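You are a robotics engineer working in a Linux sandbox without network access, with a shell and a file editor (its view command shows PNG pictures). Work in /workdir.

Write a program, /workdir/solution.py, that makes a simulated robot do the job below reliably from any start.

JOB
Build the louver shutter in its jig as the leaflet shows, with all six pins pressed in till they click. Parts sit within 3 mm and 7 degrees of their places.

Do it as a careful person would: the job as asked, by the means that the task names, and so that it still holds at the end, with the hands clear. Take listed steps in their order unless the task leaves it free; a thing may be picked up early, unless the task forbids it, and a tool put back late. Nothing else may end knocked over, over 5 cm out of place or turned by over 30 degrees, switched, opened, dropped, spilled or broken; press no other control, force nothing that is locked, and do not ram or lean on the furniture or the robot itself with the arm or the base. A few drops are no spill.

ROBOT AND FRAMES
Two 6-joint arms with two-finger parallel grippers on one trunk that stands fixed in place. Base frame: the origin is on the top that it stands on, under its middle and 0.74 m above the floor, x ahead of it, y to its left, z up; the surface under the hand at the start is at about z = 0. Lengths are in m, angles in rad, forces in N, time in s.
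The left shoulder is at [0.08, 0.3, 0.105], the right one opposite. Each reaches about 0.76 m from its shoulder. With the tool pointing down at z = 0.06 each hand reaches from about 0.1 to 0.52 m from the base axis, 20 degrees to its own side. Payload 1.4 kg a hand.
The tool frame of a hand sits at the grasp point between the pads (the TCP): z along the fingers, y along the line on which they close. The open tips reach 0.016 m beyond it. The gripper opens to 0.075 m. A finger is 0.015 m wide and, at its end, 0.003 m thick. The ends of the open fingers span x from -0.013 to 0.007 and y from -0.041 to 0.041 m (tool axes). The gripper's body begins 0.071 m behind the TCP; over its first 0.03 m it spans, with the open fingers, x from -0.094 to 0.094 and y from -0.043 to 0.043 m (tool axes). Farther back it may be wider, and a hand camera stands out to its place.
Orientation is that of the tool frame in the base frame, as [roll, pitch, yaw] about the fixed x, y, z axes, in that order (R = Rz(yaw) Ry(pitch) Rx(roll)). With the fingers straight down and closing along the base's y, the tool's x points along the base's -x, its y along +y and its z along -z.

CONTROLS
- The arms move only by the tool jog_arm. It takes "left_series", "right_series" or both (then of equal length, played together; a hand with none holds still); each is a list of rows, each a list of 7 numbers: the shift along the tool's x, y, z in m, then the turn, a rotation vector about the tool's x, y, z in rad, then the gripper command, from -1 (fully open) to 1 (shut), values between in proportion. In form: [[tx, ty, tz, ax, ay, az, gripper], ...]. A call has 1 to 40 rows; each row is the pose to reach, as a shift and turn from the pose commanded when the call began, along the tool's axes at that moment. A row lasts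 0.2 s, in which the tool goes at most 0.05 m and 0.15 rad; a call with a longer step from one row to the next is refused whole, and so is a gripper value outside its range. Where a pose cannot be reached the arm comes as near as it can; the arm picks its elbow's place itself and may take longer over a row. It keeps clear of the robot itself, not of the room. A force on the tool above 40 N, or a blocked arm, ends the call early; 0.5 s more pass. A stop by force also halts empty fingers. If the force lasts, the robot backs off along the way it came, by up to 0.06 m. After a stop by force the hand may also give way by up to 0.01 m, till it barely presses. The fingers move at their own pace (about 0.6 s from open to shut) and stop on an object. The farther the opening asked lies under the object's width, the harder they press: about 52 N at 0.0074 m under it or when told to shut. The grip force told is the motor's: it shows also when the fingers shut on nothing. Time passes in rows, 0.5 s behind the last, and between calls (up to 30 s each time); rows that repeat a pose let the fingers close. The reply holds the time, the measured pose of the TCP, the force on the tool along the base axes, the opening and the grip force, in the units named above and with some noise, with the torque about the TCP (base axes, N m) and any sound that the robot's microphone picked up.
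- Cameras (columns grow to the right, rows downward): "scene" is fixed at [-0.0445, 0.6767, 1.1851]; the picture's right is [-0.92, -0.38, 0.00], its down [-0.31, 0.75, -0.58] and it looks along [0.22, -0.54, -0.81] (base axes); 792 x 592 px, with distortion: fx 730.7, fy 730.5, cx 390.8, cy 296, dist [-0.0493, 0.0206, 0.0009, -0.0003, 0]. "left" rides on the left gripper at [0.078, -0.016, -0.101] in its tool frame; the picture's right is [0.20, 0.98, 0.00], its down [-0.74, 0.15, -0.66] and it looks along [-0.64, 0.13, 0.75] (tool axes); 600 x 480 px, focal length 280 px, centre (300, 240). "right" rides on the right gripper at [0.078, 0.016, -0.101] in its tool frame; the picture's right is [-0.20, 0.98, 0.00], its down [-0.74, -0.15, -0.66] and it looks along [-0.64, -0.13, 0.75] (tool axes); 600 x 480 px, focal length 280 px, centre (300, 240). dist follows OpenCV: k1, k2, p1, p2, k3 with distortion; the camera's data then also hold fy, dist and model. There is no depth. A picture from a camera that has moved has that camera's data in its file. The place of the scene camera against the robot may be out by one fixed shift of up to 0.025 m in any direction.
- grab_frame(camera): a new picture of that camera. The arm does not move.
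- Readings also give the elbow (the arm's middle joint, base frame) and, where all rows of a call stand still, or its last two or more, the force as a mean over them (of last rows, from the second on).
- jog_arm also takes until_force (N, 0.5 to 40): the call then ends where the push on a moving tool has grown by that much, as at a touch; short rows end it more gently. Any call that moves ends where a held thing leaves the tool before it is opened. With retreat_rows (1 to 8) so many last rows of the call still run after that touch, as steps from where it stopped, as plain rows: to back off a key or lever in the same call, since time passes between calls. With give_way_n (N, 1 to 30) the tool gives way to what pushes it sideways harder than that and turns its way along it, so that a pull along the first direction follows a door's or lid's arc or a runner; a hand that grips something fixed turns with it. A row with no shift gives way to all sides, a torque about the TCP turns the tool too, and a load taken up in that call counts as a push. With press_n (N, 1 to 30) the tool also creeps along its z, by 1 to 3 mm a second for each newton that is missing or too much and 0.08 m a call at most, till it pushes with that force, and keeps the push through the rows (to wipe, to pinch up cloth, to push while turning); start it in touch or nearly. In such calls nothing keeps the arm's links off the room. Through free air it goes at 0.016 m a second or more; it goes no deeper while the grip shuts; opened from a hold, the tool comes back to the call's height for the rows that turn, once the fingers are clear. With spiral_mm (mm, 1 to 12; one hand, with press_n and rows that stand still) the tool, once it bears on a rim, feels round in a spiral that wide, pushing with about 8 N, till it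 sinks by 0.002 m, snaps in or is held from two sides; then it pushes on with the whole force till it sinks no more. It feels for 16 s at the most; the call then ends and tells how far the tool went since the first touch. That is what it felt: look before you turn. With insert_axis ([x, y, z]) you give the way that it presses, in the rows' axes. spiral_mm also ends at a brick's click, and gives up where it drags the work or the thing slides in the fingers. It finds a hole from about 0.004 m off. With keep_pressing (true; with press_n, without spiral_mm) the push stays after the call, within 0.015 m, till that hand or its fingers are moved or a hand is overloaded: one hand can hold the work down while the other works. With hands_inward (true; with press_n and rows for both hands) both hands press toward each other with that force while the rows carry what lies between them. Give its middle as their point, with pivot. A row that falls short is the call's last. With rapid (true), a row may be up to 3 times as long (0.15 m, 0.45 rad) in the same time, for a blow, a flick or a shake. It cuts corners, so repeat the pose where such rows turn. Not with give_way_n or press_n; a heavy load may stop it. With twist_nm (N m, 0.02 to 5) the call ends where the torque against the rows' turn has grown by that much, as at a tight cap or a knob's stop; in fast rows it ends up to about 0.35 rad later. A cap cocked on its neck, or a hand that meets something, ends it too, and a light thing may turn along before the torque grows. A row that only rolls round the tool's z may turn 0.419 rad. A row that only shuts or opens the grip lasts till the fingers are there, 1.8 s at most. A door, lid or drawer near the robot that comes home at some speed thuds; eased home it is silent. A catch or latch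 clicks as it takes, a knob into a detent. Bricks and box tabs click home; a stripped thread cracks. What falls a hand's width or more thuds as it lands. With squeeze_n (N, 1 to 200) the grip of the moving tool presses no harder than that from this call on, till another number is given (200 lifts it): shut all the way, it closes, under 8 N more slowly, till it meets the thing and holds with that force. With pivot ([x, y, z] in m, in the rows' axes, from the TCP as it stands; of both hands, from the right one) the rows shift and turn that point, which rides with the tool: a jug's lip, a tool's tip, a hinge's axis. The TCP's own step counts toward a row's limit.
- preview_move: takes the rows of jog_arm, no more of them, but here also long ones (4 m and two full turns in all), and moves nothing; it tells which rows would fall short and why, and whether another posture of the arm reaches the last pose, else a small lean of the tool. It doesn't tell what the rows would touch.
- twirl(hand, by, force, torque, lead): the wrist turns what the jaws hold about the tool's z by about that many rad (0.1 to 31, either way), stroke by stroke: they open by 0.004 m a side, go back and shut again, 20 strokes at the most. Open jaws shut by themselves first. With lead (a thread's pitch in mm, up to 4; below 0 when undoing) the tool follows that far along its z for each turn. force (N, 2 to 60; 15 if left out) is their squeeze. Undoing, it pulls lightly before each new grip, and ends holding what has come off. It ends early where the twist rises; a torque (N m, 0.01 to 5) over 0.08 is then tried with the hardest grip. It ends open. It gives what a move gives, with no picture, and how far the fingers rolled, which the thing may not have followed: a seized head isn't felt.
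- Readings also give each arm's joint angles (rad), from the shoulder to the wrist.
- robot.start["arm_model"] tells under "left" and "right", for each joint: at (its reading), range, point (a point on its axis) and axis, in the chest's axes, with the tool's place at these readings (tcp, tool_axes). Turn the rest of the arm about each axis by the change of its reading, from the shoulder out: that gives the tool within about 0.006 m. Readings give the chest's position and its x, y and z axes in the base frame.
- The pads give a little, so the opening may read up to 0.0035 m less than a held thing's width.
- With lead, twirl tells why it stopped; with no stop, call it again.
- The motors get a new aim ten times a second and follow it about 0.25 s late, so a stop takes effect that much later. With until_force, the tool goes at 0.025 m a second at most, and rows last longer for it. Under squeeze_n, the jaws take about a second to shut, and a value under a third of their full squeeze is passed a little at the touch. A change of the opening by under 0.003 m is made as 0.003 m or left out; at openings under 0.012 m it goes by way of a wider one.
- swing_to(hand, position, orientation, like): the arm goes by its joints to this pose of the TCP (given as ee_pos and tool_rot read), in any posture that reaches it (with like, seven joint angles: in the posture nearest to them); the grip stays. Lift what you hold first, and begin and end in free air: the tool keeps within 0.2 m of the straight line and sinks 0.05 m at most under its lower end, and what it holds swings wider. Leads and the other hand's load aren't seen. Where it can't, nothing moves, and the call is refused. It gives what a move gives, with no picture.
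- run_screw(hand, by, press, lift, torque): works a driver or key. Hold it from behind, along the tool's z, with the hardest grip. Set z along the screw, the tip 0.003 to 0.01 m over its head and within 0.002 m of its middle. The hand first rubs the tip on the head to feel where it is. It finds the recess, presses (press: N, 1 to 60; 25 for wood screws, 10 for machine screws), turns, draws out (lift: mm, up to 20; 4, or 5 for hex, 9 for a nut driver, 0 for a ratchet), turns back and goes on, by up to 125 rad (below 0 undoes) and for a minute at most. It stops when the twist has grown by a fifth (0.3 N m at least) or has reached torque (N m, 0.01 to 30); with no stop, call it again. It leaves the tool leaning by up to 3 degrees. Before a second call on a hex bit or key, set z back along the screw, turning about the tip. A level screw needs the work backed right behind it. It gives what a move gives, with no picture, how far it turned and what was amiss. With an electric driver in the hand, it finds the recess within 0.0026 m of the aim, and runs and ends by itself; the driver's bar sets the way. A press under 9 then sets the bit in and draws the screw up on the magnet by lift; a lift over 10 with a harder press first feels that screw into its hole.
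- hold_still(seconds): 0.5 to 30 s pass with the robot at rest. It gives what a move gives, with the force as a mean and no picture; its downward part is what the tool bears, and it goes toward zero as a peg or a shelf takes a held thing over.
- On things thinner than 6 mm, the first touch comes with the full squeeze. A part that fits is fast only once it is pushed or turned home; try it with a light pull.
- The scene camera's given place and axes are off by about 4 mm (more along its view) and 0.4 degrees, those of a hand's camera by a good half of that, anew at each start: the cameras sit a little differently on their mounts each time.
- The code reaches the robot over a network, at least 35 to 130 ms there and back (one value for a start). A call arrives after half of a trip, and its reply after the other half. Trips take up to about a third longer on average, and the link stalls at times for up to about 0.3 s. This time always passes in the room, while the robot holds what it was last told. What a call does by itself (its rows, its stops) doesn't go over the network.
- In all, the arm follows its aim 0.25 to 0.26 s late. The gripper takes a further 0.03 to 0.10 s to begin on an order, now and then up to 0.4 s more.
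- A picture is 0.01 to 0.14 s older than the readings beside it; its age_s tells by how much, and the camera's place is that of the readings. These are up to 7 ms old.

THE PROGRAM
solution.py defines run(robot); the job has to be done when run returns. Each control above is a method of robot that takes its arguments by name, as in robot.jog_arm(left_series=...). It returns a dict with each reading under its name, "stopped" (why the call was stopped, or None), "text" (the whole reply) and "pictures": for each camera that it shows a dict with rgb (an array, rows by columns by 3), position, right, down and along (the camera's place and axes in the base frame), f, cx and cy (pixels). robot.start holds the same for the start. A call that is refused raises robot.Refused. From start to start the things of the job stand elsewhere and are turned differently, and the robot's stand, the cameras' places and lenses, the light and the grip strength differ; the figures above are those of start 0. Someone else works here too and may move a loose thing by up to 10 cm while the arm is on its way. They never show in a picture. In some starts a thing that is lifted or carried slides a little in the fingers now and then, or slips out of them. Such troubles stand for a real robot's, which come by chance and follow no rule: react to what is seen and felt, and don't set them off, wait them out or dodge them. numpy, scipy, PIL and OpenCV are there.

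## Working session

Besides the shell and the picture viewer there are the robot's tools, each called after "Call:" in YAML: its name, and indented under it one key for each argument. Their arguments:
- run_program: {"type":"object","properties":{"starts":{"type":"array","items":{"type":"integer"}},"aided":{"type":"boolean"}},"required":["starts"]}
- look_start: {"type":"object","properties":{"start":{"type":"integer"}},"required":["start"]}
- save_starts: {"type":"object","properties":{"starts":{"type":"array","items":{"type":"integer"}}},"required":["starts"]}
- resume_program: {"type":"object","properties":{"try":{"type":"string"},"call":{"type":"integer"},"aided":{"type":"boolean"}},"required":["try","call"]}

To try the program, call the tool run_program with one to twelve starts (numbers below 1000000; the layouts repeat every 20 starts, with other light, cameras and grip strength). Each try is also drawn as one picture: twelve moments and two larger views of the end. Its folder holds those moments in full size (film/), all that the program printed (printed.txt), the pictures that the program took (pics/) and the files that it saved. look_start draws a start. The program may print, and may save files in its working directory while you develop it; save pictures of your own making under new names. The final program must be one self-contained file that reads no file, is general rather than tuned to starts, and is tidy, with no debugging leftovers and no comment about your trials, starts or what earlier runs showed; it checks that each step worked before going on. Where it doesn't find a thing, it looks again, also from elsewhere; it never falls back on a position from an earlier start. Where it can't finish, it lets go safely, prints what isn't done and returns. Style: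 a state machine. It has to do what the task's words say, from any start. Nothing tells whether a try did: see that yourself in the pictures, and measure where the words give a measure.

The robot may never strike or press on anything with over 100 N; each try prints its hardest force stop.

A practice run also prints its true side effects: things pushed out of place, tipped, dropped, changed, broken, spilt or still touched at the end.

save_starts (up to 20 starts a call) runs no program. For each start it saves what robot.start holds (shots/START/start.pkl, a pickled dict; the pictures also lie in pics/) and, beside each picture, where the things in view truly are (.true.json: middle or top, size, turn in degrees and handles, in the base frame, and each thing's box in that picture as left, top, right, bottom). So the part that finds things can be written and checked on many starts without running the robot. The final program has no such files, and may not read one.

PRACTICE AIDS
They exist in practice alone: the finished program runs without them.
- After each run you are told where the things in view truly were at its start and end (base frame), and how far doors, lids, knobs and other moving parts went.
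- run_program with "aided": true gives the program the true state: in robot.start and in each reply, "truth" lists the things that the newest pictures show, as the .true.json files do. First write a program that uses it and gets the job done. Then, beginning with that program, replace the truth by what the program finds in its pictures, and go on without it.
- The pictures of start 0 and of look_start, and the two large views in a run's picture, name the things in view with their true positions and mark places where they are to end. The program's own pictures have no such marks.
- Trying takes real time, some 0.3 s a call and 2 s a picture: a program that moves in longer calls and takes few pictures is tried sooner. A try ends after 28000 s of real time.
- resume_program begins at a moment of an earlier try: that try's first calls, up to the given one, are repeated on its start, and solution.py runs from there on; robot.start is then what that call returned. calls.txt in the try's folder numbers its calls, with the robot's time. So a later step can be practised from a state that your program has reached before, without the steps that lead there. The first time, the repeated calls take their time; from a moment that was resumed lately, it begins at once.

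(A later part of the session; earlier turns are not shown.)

```bash
cd /workdir; cat src/a_geometry.py src/b_model.py
```

```text
from contextlib import contextmanager
from copy import copy
from functools import lru_cache
from itertools import product

import cv2
import numpy as np
from scipy.ndimage import gaussian_filter1d, maximum_filter1d
from scipy.spatial.transform import Rotation

MM = 0.001
DEG = np.pi / 180
X, Y, Z = np.eye(3)
DOWN = np.diag([-1.0, 1.0, -1.0])
SIDES = (-1, 1)
RANDOM = np.random.default_rng(0)


# ---------------------------------------------------------------- rigid motions

def turn(vector):
    return cv2.Rodrigues(np.asarray(vector, float))[0]


def turn_of(matrix):
    return Rotation.from_matrix(matrix).as_rotvec()


def turns(axis, angles):
    cross, angles = np.cross(np.eye(3), axis), np.asarray(angles)[..., None, None]
    return np.eye(3) + np.sin(angles) * cross + (1 - np.cos(angles)) * (cross @ cross)


def unit(v):
    return v / np.maximum(np.linalg.norm(v, axis=-1, keepdims=True), 1e-12)


def pose(position=(0, 0, 0), rotation=None):
    T = np.eye(4)
    T[:3, 3] = position
    if rotation is not None:
        T[:3, :3] = rotation
    return T


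def poses(positions, rotations):
    T = np.tile(np.eye(4), (len(positions), 1, 1))
    T[:, :3, 3], T[:, :3, :3] = positions, rotations
    return T


def inverse(T):
    return pose(-T[:3, :3].T @ T[:3, 3], T[:3, :3].T)


def apply(T, points):
    return np.asarray(points) @ T[:3, :3].T + T[:3, 3]


def apply_each(stack, points):
    return points @ np.swapaxes(stack[..., :3, :3], -1, -2) + stack[..., None, :3, 3]


def shifted(T, vector):
    return pose(T[:3, 3] + vector, T[:3, :3])


def about(point, delta):
    """The motion that turns by delta[3:] about a point and shifts it by delta[:3]."""
    R = turn(delta[3:])
    return pose(point - R @ point + delta[:3], R)


def gap(A, B):
    """Shift and turn that take pose A to pose B."""
    return np.r_[B[:3, 3] - A[:3, 3], turn_of(B[:3, :3] @ A[:3, :3].T)]


def between(A, B, share):
    return about(A[:3, 3], share * gap(A, B)) @ A


def spread(shift, tilt, axes=None):
    """Covariance of a pose from its deviations in mm and degrees along the given axes."""
    C = np.diag(np.r_[np.broadcast_to(shift, 3) * MM, np.broadcast_to(tilt, 3) * DEG] ** 2)
    B = np.kron(np.eye(2), np.eye(3) if axes is None else axes)
    return B @ C @ B.T


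def upright(yaw=0.0, pitch=0.0):
    """Fingers down, camera behind them as seen along yaw; pitch swings the fingertips ahead."""
    return turn(yaw * Z) @ turn(-pitch * Y) @ DOWN


# ---------------------------------------------------------------- solids

WOOD, CREAM, GREY, BLUE = range(4)
TINTS = np.array([0, 0.42, 0.54, 1.0])      # how much bluer than the wood each material looks


class Shape:
    """Boxes that hide things and points along edges that a camera can find (given in mm)."""

    def __init__(self, material, rounding=0.0):
        self.material, self.rounding = material, rounding * MM
        self.boxes = np.zeros((0, 2, 3))
        self.edges = np.zeros((0, 5, 3))    # point, direction, the two faces' normals, extras
        self.hulls = []                     # points all over each convex piece of a turned part

    def add_edge(self, start, end, face, other_face, recess=False, step=3.0):
        start, end = np.array(start, float), np.array(end, float)
        count = max(int(np.linalg.norm(end - start) / step), 1)
        rows = np.zeros((count, 5, 3))
        rows[:, 0] = (start + np.outer((np.arange(count) + 0.5) / count, end - start)) * MM
        rows[:, 1:4] = unit(end - start), face, other_face
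        rows[:, 4, 0], rows[:, 4, 1], rows[:, 4, 2] = recess, np.arange(count) - count // 2, step * MM
        self.edges = np.concatenate([self.edges, rows])
        return self

    def add_box(self, x, y, z, edges=True, top_only=False, step=3.0):
        span = np.sort(np.array([x, y, z], float), axis=1)
        corner = self.rounding / MM * np.array([0.7, -0.7])
        self.boxes = np.concatenate([self.boxes, span.T[None] * MM])
        for axis in range(3 if edges else 0):
            a, b = sorted(((axis + 1) % 3, (axis + 2) % 3))
            for i, j in ((0, 0), (0, 1), (1, 0), (1, 1)):
                if top_only and (b != 2 or j == 0):
                    continue
                ends = np.zeros((2, 3))
                ends[:, axis], ends[:, a], ends[:, b] = span[axis] + corner, span[a, i], span[b, j]
                self.add_edge(*ends, np.eye(3)[b] * (2 * j - 1), np.eye(3)[a] * (2 * i - 1),
                              step=min(step, np.ptp(ends[:, axis]) / 3.1))
        return self

    def add_hole(self, centre, radius, face=Z):
        for angle in np.arange(12) * np.pi / 6:
            out = np.cos(angle) * X + np.sin(angle) * Y
            point, along = np.array(centre) + radius * out, np.cross(Z, out)
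            self.add_edge(point - along, point + along, face, -out, recess=True)
        return self

    def add_turned(self, *profile):
        angles = np.arange(24) * np.pi / 12
        self.hulls.append(np.array([(r * np.cos(a), r * np.sin(a), z) for z, r in profile for a in angles]) * MM)
        heights, radii = np.transpose(profile)
        side = 0.9 * radii.max() * np.array(SIDES)
        return self.add_box(side, side, (heights.min(), heights.max()), edges=False)

    @property
    def filling(self):
        """Points all through the shape's bounds, in the order of its length."""
        low, high = self.boxes.min((0, 1)), self.boxes.max((0, 1))
        counts = 6 * int(1 + (high - low)[0] / 0.045), 3, 3
        return np.array(list(product(*map(np.linspace, low, high, counts))))

    @property
    def points(self):
        return np.concatenate([self.edges[::3, 0]] + [hull[::3] for hull in self.hulls])


class Body:
    """A shape somewhere; a fixed one serves as a landmark."""

    def __init__(self, kind, shape, place=None, fixed=False):
        self.kind, self.shape, self.fixed = kind, shape, fixed
        self.pose = np.eye(4) if place is None else place
        self.fitted = False                 # it is in the frame and goes where that goes
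        self.aloft = False                  # it is in a hand, lit from any side and with anything behind it
        self.rest = self.pose               # where it last lay
        self.strayed = False                # it has left its holder and may lie askew
        self.doubt = 0.0                    # a cost that puts it behind its like
        self.leeway = 0.0                   # how much closer than usual the fingers may come to its neighbours


# ---------------------------------------------------------------- the kit
# The world frame is the jig's: its origin lies on the table under the middle of the shutter,
# x points away from the robot and y to its left.

BOARD_TOP, FRAME_TOP, BLOCK_TOP = 12.0, 40.7, 27.7                  # mm
STRIP_TOP = FRAME_TOP + 7
BLOCK_MIDDLE = (161.8, -320.0)
LIPS = [first - 24.49 * k for first in (128.54, -41.92) for k in range(5)]      # left bay, right bay
FRAME_PLAY = spread((0.7, 0.7, 0.001), (0.001, 0.001, 0.2))


def jig_shape():
    shape = Shape(WOOD).add_box((-117.5, 240.8), (-449, 449), (0, BOARD_TOP), top_only=True)
    x, y = BLOCK_MIDDLE

    def add_block(across, along, top):
        shape.add_box(across, along, (BOARD_TOP, top), top_only=True)

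    add_block((x - 45, x + 45), (y - 75, y + 75), BLOCK_TOP)
    for s in SIDES:
        for k in (-1, 0, 1):
            shape.add_hole((x + 25 * s, y + 50 * k, BLOCK_TOP), 3.2)
        add_block((x - 25, x + 25), (320 + 45.1 * s, 320 + 54.9 * s), 21.5)
        add_block((126.8, 232), (115 * s, 125 * s), 23.4)
        for t in SIDES:
            add_block((47.1 * t, 62.9 * t), (230 * s, 430 * s), 24.3)
            add_block((101.4 * t, 114.9 * t), (110 * s, 160 * s), 25.4)
            add_block((55 * t, 94.7 * t), (186.3 * s, 200.9 * s), 25.4)
    return shape


def frame_shape():
    shape = Shape(BLUE)
    inner, back, outer, bay, end, pocket = 67.9, 76.9, 100.1, 155.1, 184.9, 14.26
    low, top, end_top = BOARD_TOP, FRAME_TOP, 44.4
    for s in SIDES:
        shape.add_box((s * inner, s * outer), (-end, end), (low, top), edges=False)
        shape.add_box((-inner, inner), (s * bay, s * end), (low, end_top), edges=False)
        shape.add_edge((s * outer, -end, top), (s * outer, end, top), Z, s * X)
        shape.add_edge((s * outer, -end, low), (s * outer, end, low), -Z, s * X)
        shape.add_edge((s * inner, -bay, low), (s * inner, bay, low), -Z, -s * X)
        shape.add_edge((s * back, -pocket, top), (s * back, pocket, top), Z, -s * X, recess=True)
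        for k in (-1, 0, 1):
            shape.add_hole((84 * s, 170 * k, top), 2.96)
        for t in SIDES:
            y = s * (end if t > 0 else bay)
            shape.add_edge((s * inner, t * end, top), (s * outer, t * end, top), Z, t * Y)
            shape.add_edge((s * inner, t * pocket, top), (s * back, t * pocket, top), Z, -t * Y, recess=True)
            shape.add_edge((s * outer, t * end, low), (s * outer, t * end, top), s * X, t * Y)
            shape.add_edge((-inner, y, end_top), (inner, y, end_top), Z, s * t * Y)
            shape.add_edge((-inner, y, low), (inner, y, low), -Z, s * t * Y)
        for k, lip in enumerate(LIPS):
            shape.add_edge((s * inner, lip, top), (s * back, lip, top), Z, -Y, recess=True, step=2.5)
            shape.add_edge((s * back, lip, top), (s * back, lip - 7, top), Z, -s * X, recess=True)
            shape.add_edge((s * inner, lip + 1, top), (s * inner, lip + (10 if k % 5 else 25), top), Z, -s * X, step=2.5)
    return shape


def plank(material, length, width, height):
    return Shape(material, 1.5 if material == CREAM else 0.7).add_box((-length / 2, length / 2), (-width / 2, width / 2), (-height / 2, height / 2))


def strip_shape():
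    shape = plank(BLUE, 370, 32, 7)
    for k in (-1, 0, 1):
        for face in (Z, -Z):
            shape.add_hole(170 * k * X + 3.5 * face, 3.5, face)
    return shape


def place(x, y, z, rotation=None):
    return pose(np.array([x, y, z]) * MM, rotation)


# Every long part has its length along its own x; the fingers close along its y.
SLAT, RAIL, STRIP = plank(CREAM, 152, 5, 31), plank(BLUE, 152, 28, 26), strip_shape()
LEAFLET = Shape(CREAM).add_box((0, 60), (-215, 215), (0, 300), edges=False)
WALL = Shape(WOOD).add_box((-600, 600), (-700, -600), (0, 900), edges=False)
# A pin has its origin under its head and its z from the point to the head.
PIN = Shape(CREAM).add_turned((0, 7.5), (8, 7.5), (9.3, 6), (10.2, 3.5), (10.5, 0)).add_turned((-15.5, 1.1), (-11.8, 2.8), (0, 2.8))
LENGTHWISE = turn(90 * DEG * Z)
RAIL_SEAT = place(0, 0, 27.9)
SLAT_SEATS = [place(0, lip + 7.3, 27.4, turn(45 * DEG * X)) for lip in LIPS]
STRIP_SEATS = [place(84 * s, 0, FRAME_TOP + 3.5, LENGTHWISE) for s in SIDES]
PIN_SEATS = [place(84 * s, 170 * k, STRIP_TOP) for k in (1, -1, 0) for s in SIDES]


# ---------------------------------------------------------------- the hand (tool frame, mm)

TIP = 15.5 * MM                             # how far the fingers reach beyond the tool point
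TIP_CORNERS = np.array([(-5 * MM, 0, TIP), (7 * MM, 0, TIP)])
FULL_OPENING = 75 * MM
FINGER_FRONT = 7.0
FINGER_LEVELS = np.array([                  # z, x of the back edge, thickness
    (15.5, -5, 2.8), (-2.2, -19.7, 5.8), (-12, -28.6, 7.5), (-35.6, -53, 17.3),
    (-45.6, -84, 21.5), (-50, -94, 23.3), (-71, -94, 27)])
FINGER_OUTLINE = np.array([                 # as the hand's camera sees it; y counts from the pad
    (7.11, 23.27, -50), (7.08, 7.51, -12.06), (7, 2.73, 15.04), (7, 0, 14.79),
    (-4.49, 0, 14.91), (-19.68, 0.27, -2.2), (-50.13, 2.44, -35.6)])
HAND_BOXES = (((-94, 20), (-45, 45), (-101, -71)), ((-80, 0), (-35, 35), (-200, -101)), ((20, 98), (-30, 30), (-124, -96)))
HAND_CORNERS = np.array([corner for box in HAND_BOXES for corner in product(*box)]) * MM


def finger_slice(z, side, opening, step=None):
    """Points round a finger at one level: its corners, or a point every step mm."""
    back, thickness = (np.interp(-z, -FINGER_LEVELS[:, 0], FINGER_LEVELS[:, k]) for k in (1, 2))
    count = 2 if step is None else int((FINGER_FRONT - back) / step) + 2
    return [(x, side * (opening / MM / 2 + y), z) for x in np.linspace(back, FINGER_FRONT, count) for y in (0, thickness)]


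@lru_cache(maxsize=None)
def hand_points(opening_mm):
    levels = (15.5, 12, 8, 4, 0, -5, -12, -20, -28, -35.6, -45.6, -50, -60)
    points = [p for side in SIDES for z in levels for p in finger_slice(z, side, opening_mm * MM, 4 + (15.5 - z) / 6)]
    points += [p for box in HAND_BOXES for p in product(*(np.linspace(*span, n) for span, n in zip(box, (5, 4, 2))))]
    return np.array(points) * MM


@lru_cache(maxsize=None)
def hand_shape(opening_mm):
    shape = Shape(GREY)
    levels = (15.5, 12, 8, 4, 0, -6, -13, -22, -35.6, -50, -71)
    for side, (high, low) in product(SIDES, zip(levels, levels[1:])):
        corners = np.array(finger_slice((2 * low + high) / 3, side, opening_mm * MM))
        shape.add_box(corners[[0, -1], 0], corners[[0, -1], 1], (low, high), edges=False)
    for box in HAND_BOXES:
        shape.add_box(*box, edges=False)
    return shape


def hand_mask(view, opening):
    """The pixels that the hand covers in a view given in its tool frame."""
    mask = np.zeros(view.rgb.shape[:2], np.uint8)
    hulls = [finger_slice(a, side, opening) + finger_slice(b, side, opening)
             for side in SIDES for a, b in zip(FINGER_LEVELS[:, 0], FINGER_LEVELS[1:, 0])]
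    hulls += [list(product((-94, 20), (-47, 47), (-101, -68))), list(product((-94, 12), (-60, 60), (-110, -76))),
              list(product((-94, 12), (0, 50), (-71, -62))), list(product((-94, 12), (-50, 0), (-71, -62)))]
    for hull in hulls:
        cv2.fillConvexPoly(mask, cv2.convexHull(np.rint(view.project(np.array(hull) * MM)).astype(np.int32)), 1)
    return cv2.dilate(mask, np.ones((5, 5))) > 0


def clearance(points, bodies, table=True):
    """Distance from each point to the nearest of the bodies or the table."""
    flat = points.reshape(-1, 3)
    nearest = flat[:, 2] + (0 if table else 1)
    for body in bodies if len(flat) else ():
        local = ((flat - body.pose[:3, 3]) @ body.pose[:3, :3]).T
        bounds = local.min(1), local.max(1)
        for low, high in body.shape.boxes:
            if np.max(np.maximum(low - bounds[1], bounds[0] - high)) < 0.04:
                outside = np.maximum(low[:, None] - local, local - high[:, None])
                distance = np.sqrt(np.sum(np.maximum(outside, 0) ** 2, 0)) + np.minimum(outside.max(0), 0)
                nearest = np.minimum(nearest, distance)
    return np.minimum(nearest, 0.04).reshape(points.shape[:-1])


def kit():
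    """The work place with the frame in its jig, and the long parts where the jig has their holders."""
    return ([Body("jig", jig_shape(), fixed=True), Body("frame", frame_shape(), fixed=True),
             Body("leaflet", LEAFLET, place(238, 0, 0, turn(30 * DEG * Y))), Body("wall", WALL),
             Body("rail", RAIL, place(162, 320, 34.8, LENGTHWISE))]
            + [Body("slat", SLAT, place(0, s * (250 + 40 * k), 27.5)) for s in (1, -1) for k in range(5)]
            + [Body("strip", STRIP, place(x, 0, 27.4, LENGTHWISE)) for x in (147, 211)])
```

```bash
cd /workdir; cat src/c_vision.py
```

```text
# ---------------------------------------------------------------- pictures

class View:
    """A picture with the pose of its camera and the mask of what the own hand hides."""

    def __init__(self, picture, camera, hidden=None):
        self.rgb = picture["rgb"].astype(np.float32)
        self.focal, self.centre = picture["f"], np.array([picture["cx"], picture["cy"]])
        self.size = np.array(self.rgb.shape[1::-1])
        self.camera, self.oriented = camera, False
        self.hidden = np.zeros(self.rgb.shape[:2], bool) if hidden is None else hidden

    @property
    def eye(self):
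        return self.camera[:3, 3]

    def project(self, points):
        q = (np.asarray(points) - self.eye) @ self.camera[:3, :3]
        return q[..., :2] / np.maximum(q[..., 2:], 1e-3) * self.focal + self.centre

    def rays(self, pixels):
        q = (np.asarray(pixels) - self.centre) / self.focal
        return unit(np.concatenate([q, np.ones_like(q[..., :1])], -1) @ self.camera[:3, :3].T)

    def on_level(self, pixels, height):
        rays = self.rays(pixels)
        return self.eye + rays * (height - self.eye[2]) / np.minimum(rays[..., 2:], -1e-3)

    def shows(self, pixels, border=4):
        inside = np.all((pixels >= border) & (pixels < self.size - 1 - border), axis=-1)
        cells = np.clip(pixels + 0.5, 0, self.size - 1).astype(int)
        return inside & ~self.hidden[cells[..., 1], cells[..., 0]]

    def sample(self, image, pixels):
        grid = np.asarray(pixels, np.float32)
        return cv2.remap(image, grid[..., 0], grid[..., 1], cv2.INTER_LINEAR, borderMode=cv2.BORDER_REPLICATE)

    def motion_of(self, points, normals, pivot):
        """Pixels that points travel along picture normals for a shift, and a turn about pivot."""
        q = (points - self.eye) @ self.camera[:3, :3]
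        slope = np.c_[normals, -np.sum(normals * q[:, :2], 1) / q[:, 2]] * self.focal / q[:, 2:]
        slope = slope @ self.camera[:3, :3].T
        return np.c_[slope, np.cross(points - pivot, slope)]


def crossing(low, high, rate):
    a, b = low[:, None] * rate, high[:, None] * rate
    return np.minimum(a, b).max(0), np.maximum(a, b).min(0)


def cast(eye, rays, bodies):
    """Range and material of what each ray meets first; the table is behind everything."""
    reach = np.where(rays[:, 2] < -1e-3, -eye[2] / np.minimum(rays[:, 2], -1e-3), 9.0)
    material = np.full(len(rays), GREY)
    for body in bodies:
        origin = (eye - body.pose[:3, 3]) @ body.pose[:3, :3]
        local = rays @ body.pose[:3, :3]
        rate = (1 / np.where(np.abs(local) < 1e-9, 1e-9, local)).T
        boxes = body.shape.boxes - origin
        enter, leave = crossing(boxes.min((0, 1)), boxes.max((0, 1)), rate)
        near = np.flatnonzero((enter < leave) & (leave > 0) & (enter < reach))
        rate = rate[:, near]
        for low, high in boxes if len(near) else ():
            enter, leave = crossing(low, high, rate)
            hit = (enter < leave) & (enter > 0) & (enter < reach[near])
            reach[near[hit]], material[near[hit]] = enter[hit], body.shape.material
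    return reach, material


class Outline:
    """Edge points that a view should show: where, which way is across, and what changes there.

    bluer and brighter tell the sign of the change along the normal (0: not known); where either
    is set, any change will do. The few points on a plank's ends are worth more than the rest."""

    def __init__(self, view, points, directions, inward):
        self.points, self.pixels = points, view.project(points)
        along = unit(view.project(points + 1e-4 * directions) - self.pixels)
        self.normals = np.c_[-along[:, 1], along[:, 0]]
        side = np.sum((view.project(points + 1e-4 * inward) - self.pixels) * self.normals, 1)
        self.normals[side > 0] *= -1
        self.bluer, self.brighter = np.zeros(len(points)), -np.ones(len(points))
        self.either, self.worth = np.zeros(len(points), bool), np.ones(len(points))

    def keep(self, chosen):
        for name, value in vars(self).items():
            setattr(self, name, value[chosen])
        return self


def outline_of(view, bodies, scene):
    """The edges of the bodies that the scene and the hand leave in sight."""
    rows = np.concatenate([np.concatenate([apply(b.pose, b.shape.edges[:, :1]), b.shape.edges[:, 1:4] @ b.pose[:3, :3].T,
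                                           b.shape.edges[:, 4:]], 1) for b in bodies])
    own, rounding = np.repeat([(b.shape.material, b.shape.rounding) for b in bodies], [len(b.shape.edges) for b in bodies], 0).T
    points, directions, first, second, extras = rows.transpose(1, 0, 2)
    sight = unit(view.eye - points)
    facing = np.c_[np.sum(first * sight, 1), np.sum(second * sight, 1)]
    pixels = view.project(points)
    spacing = np.linalg.norm(view.project(points + extras[:, 2:] * directions) - pixels, axis=1)
    stride = np.ceil(np.where(extras[:, 2] < 2 * MM, 1.5, 4) / np.maximum(spacing, 0.1))
    chosen = np.flatnonzero((facing.max(1) > np.where(own == CREAM, 0.03, 0.1)) & view.shows(pixels) & (extras[:, 1] % stride == 0) & (spacing > 0.7))
    points, directions, first, second, extras, facing, own = (
        a[chosen] for a in (points, directions, first, second, extras, facing, own))
    crease = facing.min(1) > 0
    swap = np.where(crease, second[:, 2] > first[:, 2], facing[:, 1] > facing[:, 0]) & (extras[:, 0] == 0)
    face, other = np.where(swap[:, None], second, first), np.where(swap[:, None], first, second)
    across = unit(np.cross(directions, sight[chosen]))
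    bulge = np.where(crease[:, None], unit(first + second), across * np.sign(np.sum(across * (first + second), 1, keepdims=True)))
    points = points + (rounding[chosen] * (extras[:, 0] == 0))[:, None] * (bulge - first - second)
    line = Outline(view, points, directions, -other)
    probes = np.concatenate([line.pixels + step * line.normals for step in (0, -2, 2)])
    reach, material = (a.reshape(3, -1) for a in cast(view.eye, view.rays(probes), scene))
    distance = np.linalg.norm(points - view.eye, axis=1)
    clear = (reach[0] > distance - 2.5 * MM) & ((material[1] == own) | (reach[1] > distance + 3 * MM))
    clear &= (reach[2] > distance - 10 * MM) | (material[2] == own)
    line.bluer = np.where(crease | (extras[:, 0] > 0), 0, np.sign(material[2] - own))
    lit = face[:, 2] - np.where(crease, other[:, 2], 0) > 0.3
    pale = (own == CREAM) & (material[2] == GREY)
    line.bluer[pale] = 0
    line.brighter = np.where((line.bluer == 0) | (own == CREAM), -1.0, 0.0)
    if bodies[0].aloft:
        line.either = (~crease | (np.abs(directions @ bodies[0].pose[:3, 0]) < 0.5)) & ((material[2] == own) | (material[2] == GREY) | (reach[2] > 0.35) | crease)
        lit &= face[:, 2] > 0.85
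    if not bodies[0].fixed:
        line.worth[np.abs(directions @ bodies[0].pose[:3, 0]) < 0.5] = 3 if bodies[0].shape is SLAT else 1.5
    covered = (extras[:, 0] > 0) & (material[2] == CREAM) & (own != CREAM)
    covered |= clearance(points + 2 * MM * (face - other), [body for body in scene if body.kind == "strip"]) < 0
    return line.keep(clear & ~covered & ((line.bluer != 0) | lit | (pale & ~crease) | line.either))


def silhouette_of(view, body, scene):
    """The outer contour of a turned part, as far as it is in sight."""
    hulls = [apply(body.pose, hull) for hull in body.shape.hulls]
    flat = [view.project(hull).astype(np.float32) for hull in hulls]
    orders = [cv2.convexHull(pixels, returnPoints=False)[:, 0] for pixels in flat]
    rows = []
    for k, (hull, pixels, order) in enumerate(zip(hulls, flat, orders)):
        loop, other = np.r_[order, order[0]], flat[1 - k][orders[1 - k]]
        run = np.r_[0, np.cumsum(np.linalg.norm(np.diff(pixels[loop], axis=0), axis=1))]
        stops = np.linspace(0, run[-1], int(np.clip(run[-1] / 2, 12, 60)), endpoint=False)
        here, ahead, behind = (np.transpose([np.interp(stops + step, run, c, period=run[-1]) for c in hull[loop].T]) for step in (0, 1, -1))
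        outside = [cv2.pointPolygonTest(other, tuple(pixel), True) < -1 for pixel in view.project(here)]
        rows.append(np.stack([here, unit(ahead - behind), unit(hull.mean(0) - here)], 1)[outside])
    line = Outline(view, *np.concatenate(rows).transpose(1, 0, 2))
    probes = np.concatenate([line.pixels, line.pixels + 2 * line.normals])
    reach, material = (a.reshape(2, -1) for a in cast(view.eye, view.rays(probes), scene))
    line.bluer = np.sign(material[1] - CREAM)
    line.either = body.aloft & ((material[1] == CREAM) | (reach[1] > 0.35))
    return line.keep(view.shows(line.pixels) & (reach[0] > np.linalg.norm(line.points - view.eye, axis=1) - 3 * MM))


def edge_peaks(view, line, reach):
    """Strength and exact place of every fitting edge within reach across each outline point."""
    steps = np.arange(-reach - 2, reach + 3)
    across = line.pixels[:, None] + steps[:, None] * line.normals[:, None]
    along = np.c_[line.normals[:, 1], -line.normals[:, 0]][:, None]
    colour = sum(view.sample(view.rgb, across + s * along) for s in (-1.2, 0, 1.2)) / 3
    change = colour[:, 2:] - colour[:, :-2]
    size = np.linalg.norm(change, axis=2)
    tone = np.log(colour + 8)
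    tone = tone[:, 2:] - tone[:, :-2]
    blue, bright = tone[..., 2] - tone[..., 0], tone.mean(2)
    fits = np.maximum(1.5 * blue * line.bluer[:, None], bright * line.brighter[:, None])
    fits[line.either] = np.maximum(1.5 * np.abs(blue), np.abs(bright))[line.either] - 0.01
    before, here, after = size[:, :-2], size[:, 1:-1], size[:, 2:]
    fits = np.maximum(fits[:, 1:-1] - 0.025, 0)
    strength = fits / (fits + 0.08) * (here >= before) * (here > after) * view.shows(across[:, 2:-2], 1)
    return strength, steps[2:-2] + 0.5 * (before - after) / np.minimum(before - 2 * here + after, -1e-6)


def best_guess(strength, motion, covariance, start, random):
    """The motion within the covariance that brings most outline points onto edges."""
    reach = strength.shape[1] // 2
    some = random.permutation(len(strength))[:350]
    root = np.linalg.cholesky(covariance + 1e-14 * np.eye(6))
    slopes = motion[some] @ root
    width = np.sqrt(np.mean(np.sum(slopes ** 2, 1)))
    best = np.linalg.solve(root, start)[None]
    scale = 1.3
    while True:
        blur = max(0.3 * width * scale, 0.9)
        table = maximum_filter1d(strength[some], 1 + 2 * int(blur / 2), axis=1)
        table = np.minimum(gaussian_filter1d(table, blur, axis=1) * 2.5 * blur / (1 + 2 * int(blur / 2)), 1)
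        table = np.pad(table, ((0, 0), (1, 1)))
        trials = np.concatenate([best, best[random.integers(len(best), size=2500)] + scale * random.normal(size=(2500, 6))])
        cells = np.clip(np.rint(trials @ slopes.T) + reach + 1, 0, 2 * reach + 2).astype(int)
        score = table[np.arange(len(some)), cells].mean(1) - 0.004 * np.sum(trials ** 2, 1)
        best = trials[np.argsort(-score)[:25]]
        if width * scale < 1.5:
            return root @ best[0]
        scale *= 0.55


def settle_on(strength, offsets, motion, covariance, bias, delta):
    """Robust least squares from a guess; gives the motion, its information and the points' weights."""
    prior = np.linalg.inv(covariance)
    rows = np.arange(len(strength))
    for width in (2.0, 1.5, 1.0, 0.8, 0.8):
        liking = strength * np.exp(-0.5 * ((offsets - (motion @ delta)[:, None]) / (1.5 * width)) ** 2)
        chosen = liking.argmax(1)
        found = offsets[rows, chosen]
        weight = strength[rows, chosen] / (1 + ((found - motion @ delta) / width) ** 2) ** 2
        information = motion.T @ (motion * weight[:, None])
        delta = np.linalg.solve(information + prior, motion.T @ (weight * found) - prior @ bias)
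    return delta, information, weight


class Match:
    """Result of laying an outline on a picture."""

    def __init__(self, motion=None, information=None, weight=np.zeros(0), line=None):
        self.motion = np.eye(4) if motion is None else motion
        self.information = np.zeros((6, 6)) if information is None else information
        self.weight, self.line = weight, line
        self.count = int(np.sum(weight > 0.15))
        self.share = self.count / max(len(weight), 1)
        self.merit = -np.inf if line is None else line.worth @ (np.minimum(weight / 0.25, 2) - 1)


def align(view, trace, covariance, pivot):
    """The rigid motion that brings an outline onto the picture; trace(motion) draws the outline."""
    random = np.random.default_rng(0)
    total, match = np.zeros(6), Match()
    for stage in range(3):
        line = trace(about(pivot, total))
        if len(line.points) < 6:
            return Match()
        motion = view.motion_of(line.points, line.normals, pivot + total[:3])
        width = np.percentile(np.sqrt(np.sum(motion @ covariance * motion, 1)), 85)
        searching = stage == 0 or stage == 1 and width > 8
        reach = int(np.clip(3 * width / (1 + 3 * stage), 5, 70)) if searching else 4
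        strength, offsets = edge_peaks(view, line, reach)
        delta = best_guess(strength, motion, covariance / (1 + 15 * stage), np.zeros(6), random) if searching else np.zeros(6)
        delta, information, weight = settle_on(strength, offsets, motion, covariance, total, delta)
        total = np.r_[total[:3] + delta[:3], turn_of(turn(delta[3:]) @ turn(total[3:]))]
        match = Match(about(pivot, total), information, weight, line)
    return match


def moved(bodies, motion):
    copies = [copy(body) for body in bodies]
    for body in copies:
        body.pose = motion @ body.pose
    return copies


def locate_camera(view, landmarks, others, carried, covariance):
    """Corrects the view's camera by the landmarks; what is carried rides with the camera."""
    start, eye = view.camera, view.eye.copy()

    def trace(motion):
        view.camera = inverse(motion) @ start
        line = outline_of(view, landmarks, landmarks + others + moved(carried, inverse(motion)))
        line.points = apply(motion, line.points)
        view.camera = start
        return line

    match = align(view, trace, covariance, eye)
    view.camera = inverse(match.motion) @ start
    return match


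def locate_body(view, body, others, covariance, pivot=None):
    """Finds a body near its believed pose; the match's motion takes it to where it is."""
    def search(start, covariance):
        def trace(motion):
            shown = moved([body], motion @ start)
            return silhouette_of(view, shown[0], others) if body.shape.hulls else outline_of(view, shown, shown + others)

        match = align(view, trace, covariance, apply(start, body.pose[:3, 3] if pivot is None else pivot))
        match.motion = match.motion @ start
        return match

    length = np.r_[body.pose[:3, 0], 0, 0, 0]
    doubt = np.sqrt(length @ covariance @ length)
    if body.shape.hulls or doubt < 3 * MM:
        return search(np.eye(4), covariance)
    # Long edges look alike all along, so places along a plank's length are tried one by one.
    lead = covariance @ length / doubt
    covariance = covariance - np.outer(lead, lead) + np.outer(length, length) * (2.5 * MM) ** 2
    steps = np.linspace(-2.2, 2.2, 1 + 2 * int(np.ceil(2.2 * doubt / 0.006)))
    matches = [search(pose(step * doubt * length[:3]), covariance) for step in steps]
    return matches[np.argmax([match.merit - step ** 2 for match, step in zip(matches, steps)])]


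def locate_mount(picture, nominal, opening):
    """Pose of a hand's camera in the tool frame, from the outline of the open fingers."""
    view = View(picture, nominal)
    rows = []
    for side in SIDES:
        corners = FINGER_OUTLINE * (1, side, 1) + side * opening / MM / 2 * Y
        core = np.array([0, side * (opening / MM / 2 + 3), -20])
        for a, b in zip(corners, corners[1:]):
            count = max(int(np.linalg.norm(b - a) / 2), 2)
            rows += [(p * MM, unit(b - a), unit(core - p)) for p in np.linspace(a, b, count + 2)[1:-1]]
    points, directions, inward = np.array(rows).transpose(1, 0, 2)

    def trace(motion):
        line = Outline(view, apply(motion, points), directions, inward)
        line.brighter[:] = 1
        return line

    match = align(view, trace, spread(2.5, 0.2), view.eye)
    return inverse(match.motion) @ nominal, match


def blueness(rgb):
    return np.log((rgb[..., 2] + 8) / (rgb[..., 0] + 8))


def jig_guesses(view, bodies, count=4):
    """The likeliest poses of the jig in the view's frame, by the pattern of its colours from above."""
    cell, half, level = 8 * MM, 100, 25 * MM
    grid = (np.indices((2 * half, 2 * half)).reshape(2, -1).T - half) * cell
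    material = cast(30 * Z, unit(np.c_[grid, np.full(len(grid), -30.0)]), bodies)[1]
    plan = np.array([-0.8, -0.1, 0, 0.7], np.float32)[material].reshape(2 * half, -1)
    plan = cv2.GaussianBlur(plan, None, 1.2)
    pixels = np.array(list(product(range(8, view.size[0], 14), range(8, view.size[1], 14))), float)
    ground = view.on_level(pixels, level)[:, :2]
    near = view.shows(pixels) & (np.linalg.norm(ground - view.eye[:2], axis=1) < 0.3)
    seen = blueness(view.sample(cv2.blur(view.rgb, (5, 5)), pixels[None, near])[0])
    seen, ground = unit(seen - seen.mean()), ground[near]
    origins = np.array(list(product(np.arange(0.18, 0.4, 0.01), np.arange(-0.25, 0.25, 0.01))))
    guesses = []
    for yaw in np.arange(-24, 25, 4) * DEG:
        cells = np.rint((ground - origins[:, None]) @ turn(yaw * Z)[:2, :2] / cell).astype(int) + half
        expected = plan[tuple(np.clip(cells, 0, 2 * half - 1).transpose(2, 0, 1))]
        scores = unit(expected - expected.mean(1, keepdims=True)) @ seen
        guesses += [(scores[k], pose((*origins[k], 0), turn(yaw * Z))) for k in np.argsort(-scores)[:40]]
    distinct = []
    for _, guess in sorted(guesses, key=lambda g: -g[0]):
        if all(np.linalg.norm(gap(guess, other) * (1, 1, 1, 0.2, 0.2, 0.2)) > 0.025 for other in distinct):
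            distinct.append(guess)
    return distinct[:count]


def support(places, bodies):
    """Height of the top surface at each of the places."""
    rays = unit(np.c_[places, np.full(len(places), -30.0)])
    return 30 + rays[:, 2] * cast(30 * Z, rays, bodies)[0]


def depths(stack, points, bodies):
    """How far under the top surface the points lie at each of the poses."""
    world = apply_each(stack, points)
    cells, index = np.unique(np.rint(world[..., :2] / 0.003).reshape(-1, 2) @ (1, 1j), return_inverse=True)
    return support(0.003 * np.c_[cells.real, cells.imag], bodies)[index].reshape(world.shape[:2]) - world[..., 2]


def strange_pixels(view, bodies, material):
    """A picture at a third of the size: 1 where a material shows that the bodies don't account for, -1 where another does."""
    pixels = 3.0 * np.indices(view.size // 3).T
    rays = view.rays(pixels)
    reach, expected = (a.reshape(pixels.shape[:2]) for a in cast(view.eye, rays.reshape(-1, 3), bodies))
    shown = view.shows(pixels) & (reach < 0.36) & (view.eye[2] + reach * rays[..., 2] < 0.05)
    colour = view.sample(cv2.blur(view.rgb, (3, 3)), pixels)
    tint, light = blueness(colour), np.log(colour[..., 1] + 8)
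    alike = np.abs(tint - np.median((tint - TINTS[expected])[shown]) - TINTS[material]) < 0.22
    table = shown & (expected == GREY)
    if material == CREAM and table.any():
        alike &= ~table | (light > np.median(light[table]) + 0.12)
    return (np.where(alike, expected != material, -1) * shown).astype(np.float32)


def plank_guesses(view, shape, bodies):
    """For each way that a plank may lie, the pose in which it best covers what is strange in a picture."""
    strange, points = strange_pixels(view, bodies, shape.material), shape.filling
    spots = view.on_level(3.0 * np.argwhere(cv2.erode(strange, np.ones((2, 2))) > 0)[:, ::-1], 0.03)[:, :2]
    guesses = []
    for roll in (0, 90, 45, 135) if len(spots) > 20 else ():
        trials = np.c_[RANDOM.choice(spots, 1500), RANDOM.uniform(0, 2 * np.pi, 1500)]
        for size in (1, 0.5, 0.25, 0.12, 0):
            stack = poses(trials * (1, 1, 0), turns(Z, trials[:, 2]) @ turn(roll * DEG * X))
            stack[:, 2, 3] = depths(stack, points, bodies).reshape(len(stack), 2, -1).max(2).mean(1)
            inside = apply_each(stack, points * (1, 0.85, 0.85))
            aside = 0.04 * np.cross(Z, stack[:, None, :3, 0])
            on, left, right = (cv2.remap(strange, view.project(inside + k * aside).astype(np.float32) / 3, None, cv2.INTER_LINEAR)
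                               for k in (0, 1, -1))
            score = np.mean(np.maximum(on, -0.4) - np.maximum(np.maximum(left, right), 0), 1)
            best = trials[np.argsort(-score)[:20]]
            nudges = size * RANDOM.normal(size=(25, 20, 3, 1)) * np.array([[0.4 * points[-1, 0]], [0.008], [0.12]])
            trials = np.concatenate([best, *(best + (turns(Z, best[:, 2]) @ nudges)[..., 0])])
        guesses += [stack[score.argmax()]] if score.max() > 0.08 else []
    return guesses


def lying(head, heading):
    """A pin on its side with the middle of its head at a point and its tip toward a heading."""
    R = turn(heading * Z) @ turn(-90 * DEG * Y)
    return pose(head - 5 * MM * R[:, 2], R)


def round_spots(view, bodies, count):
    """Where on the things in view something of the size and colour of a pin's head seems to lie."""
    grid = np.indices((190, 190)).reshape(2, -1).T * 3 * MM - 0.285 + view.eye[:2]
    pixels = view.project(np.c_[grid, np.full(len(grid), 0.02)])
    grid = grid[view.shows(pixels)]
    heads = np.c_[grid, support(grid, bodies) + 7.5 * MM]
    ranges = np.linalg.norm(heads - view.eye, axis=1)
    reach, material = cast(view.eye, unit(heads - view.eye), bodies)
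    heads, material = (a[(reach > ranges) & (ranges < 0.34) & (heads[:, 2] < 0.06)] for a in (heads, material))
    sight = unit(heads - view.eye)
    across = unit(np.cross(sight, Z + 0.01 * X))[:, None]
    angles = np.arange(12)[:, None] * np.pi / 6
    ring = across * np.cos(angles) + np.cross(sight[:, None], across) * np.sin(angles)
    tone = np.log(cv2.GaussianBlur(view.rgb, None, 1.0) + 8)
    inner, outer = (view.project(heads[:, None] + radius * MM * ring) for radius in (4, 10.5))
    change = view.sample(tone, outer) - view.sample(tone, inner)
    bluer = (change[..., 2] - change[..., 0]) * np.sign(material - CREAM)[:, None]
    contrast = np.clip(bluer / 0.25, -0.5, 1) + np.clip(-change[..., 1] / 0.35, -0.5, 1)
    score = np.sort(contrast * view.shows(outer), axis=1)[:, 1:7].mean(1)
    spots = []
    for k in np.argsort(-score)[:1500]:
        if score[k] > 0.35 and len(spots) < count and all(np.linalg.norm(heads[k] - spot) > 11 * MM for spot in spots):
            spots.append(heads[k])
    return spots


SMALL_SHIFTS = np.array(list(product(np.arange(-3.5, 3.6, 0.5), repeat=2))) * MM


def fit_pin(view, head, bodies):
    """The pose of a pin that lies near a spot, and the share of its contour that the picture bears out."""
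    tried = []
    for heading in np.arange(0, 360, 20) * DEG:
        line = silhouette_of(view, Body("pin", PIN, lying(head, heading)), bodies)
        if len(line.points) > 25:
            strength = edge_peaks(view, line, 10)[0]
            strength = np.maximum(strength, 0.7 * maximum_filter1d(strength, 3, axis=1))
            cells = np.rint(SMALL_SHIFTS @ view.motion_of(line.points, line.normals, head)[:, :2].T).astype(int)
            score = strength[np.arange(len(strength)), np.clip(cells + 10, 0, 20)].mean(1)
            tried.append((score.max(), lying(head + np.r_[SMALL_SHIFTS[score.argmax()], 0], heading)))
    best = 0.0, None
    for _, guess in sorted(tried, key=lambda t: -t[0])[:2]:
        match = locate_body(view, Body("pin", PIN, guess), bodies, spread((1, 1, 0.5), (3, 3, 8)), head)
        if match.share > best[0]:
            best = match.share, match.motion @ guess
    return best
```

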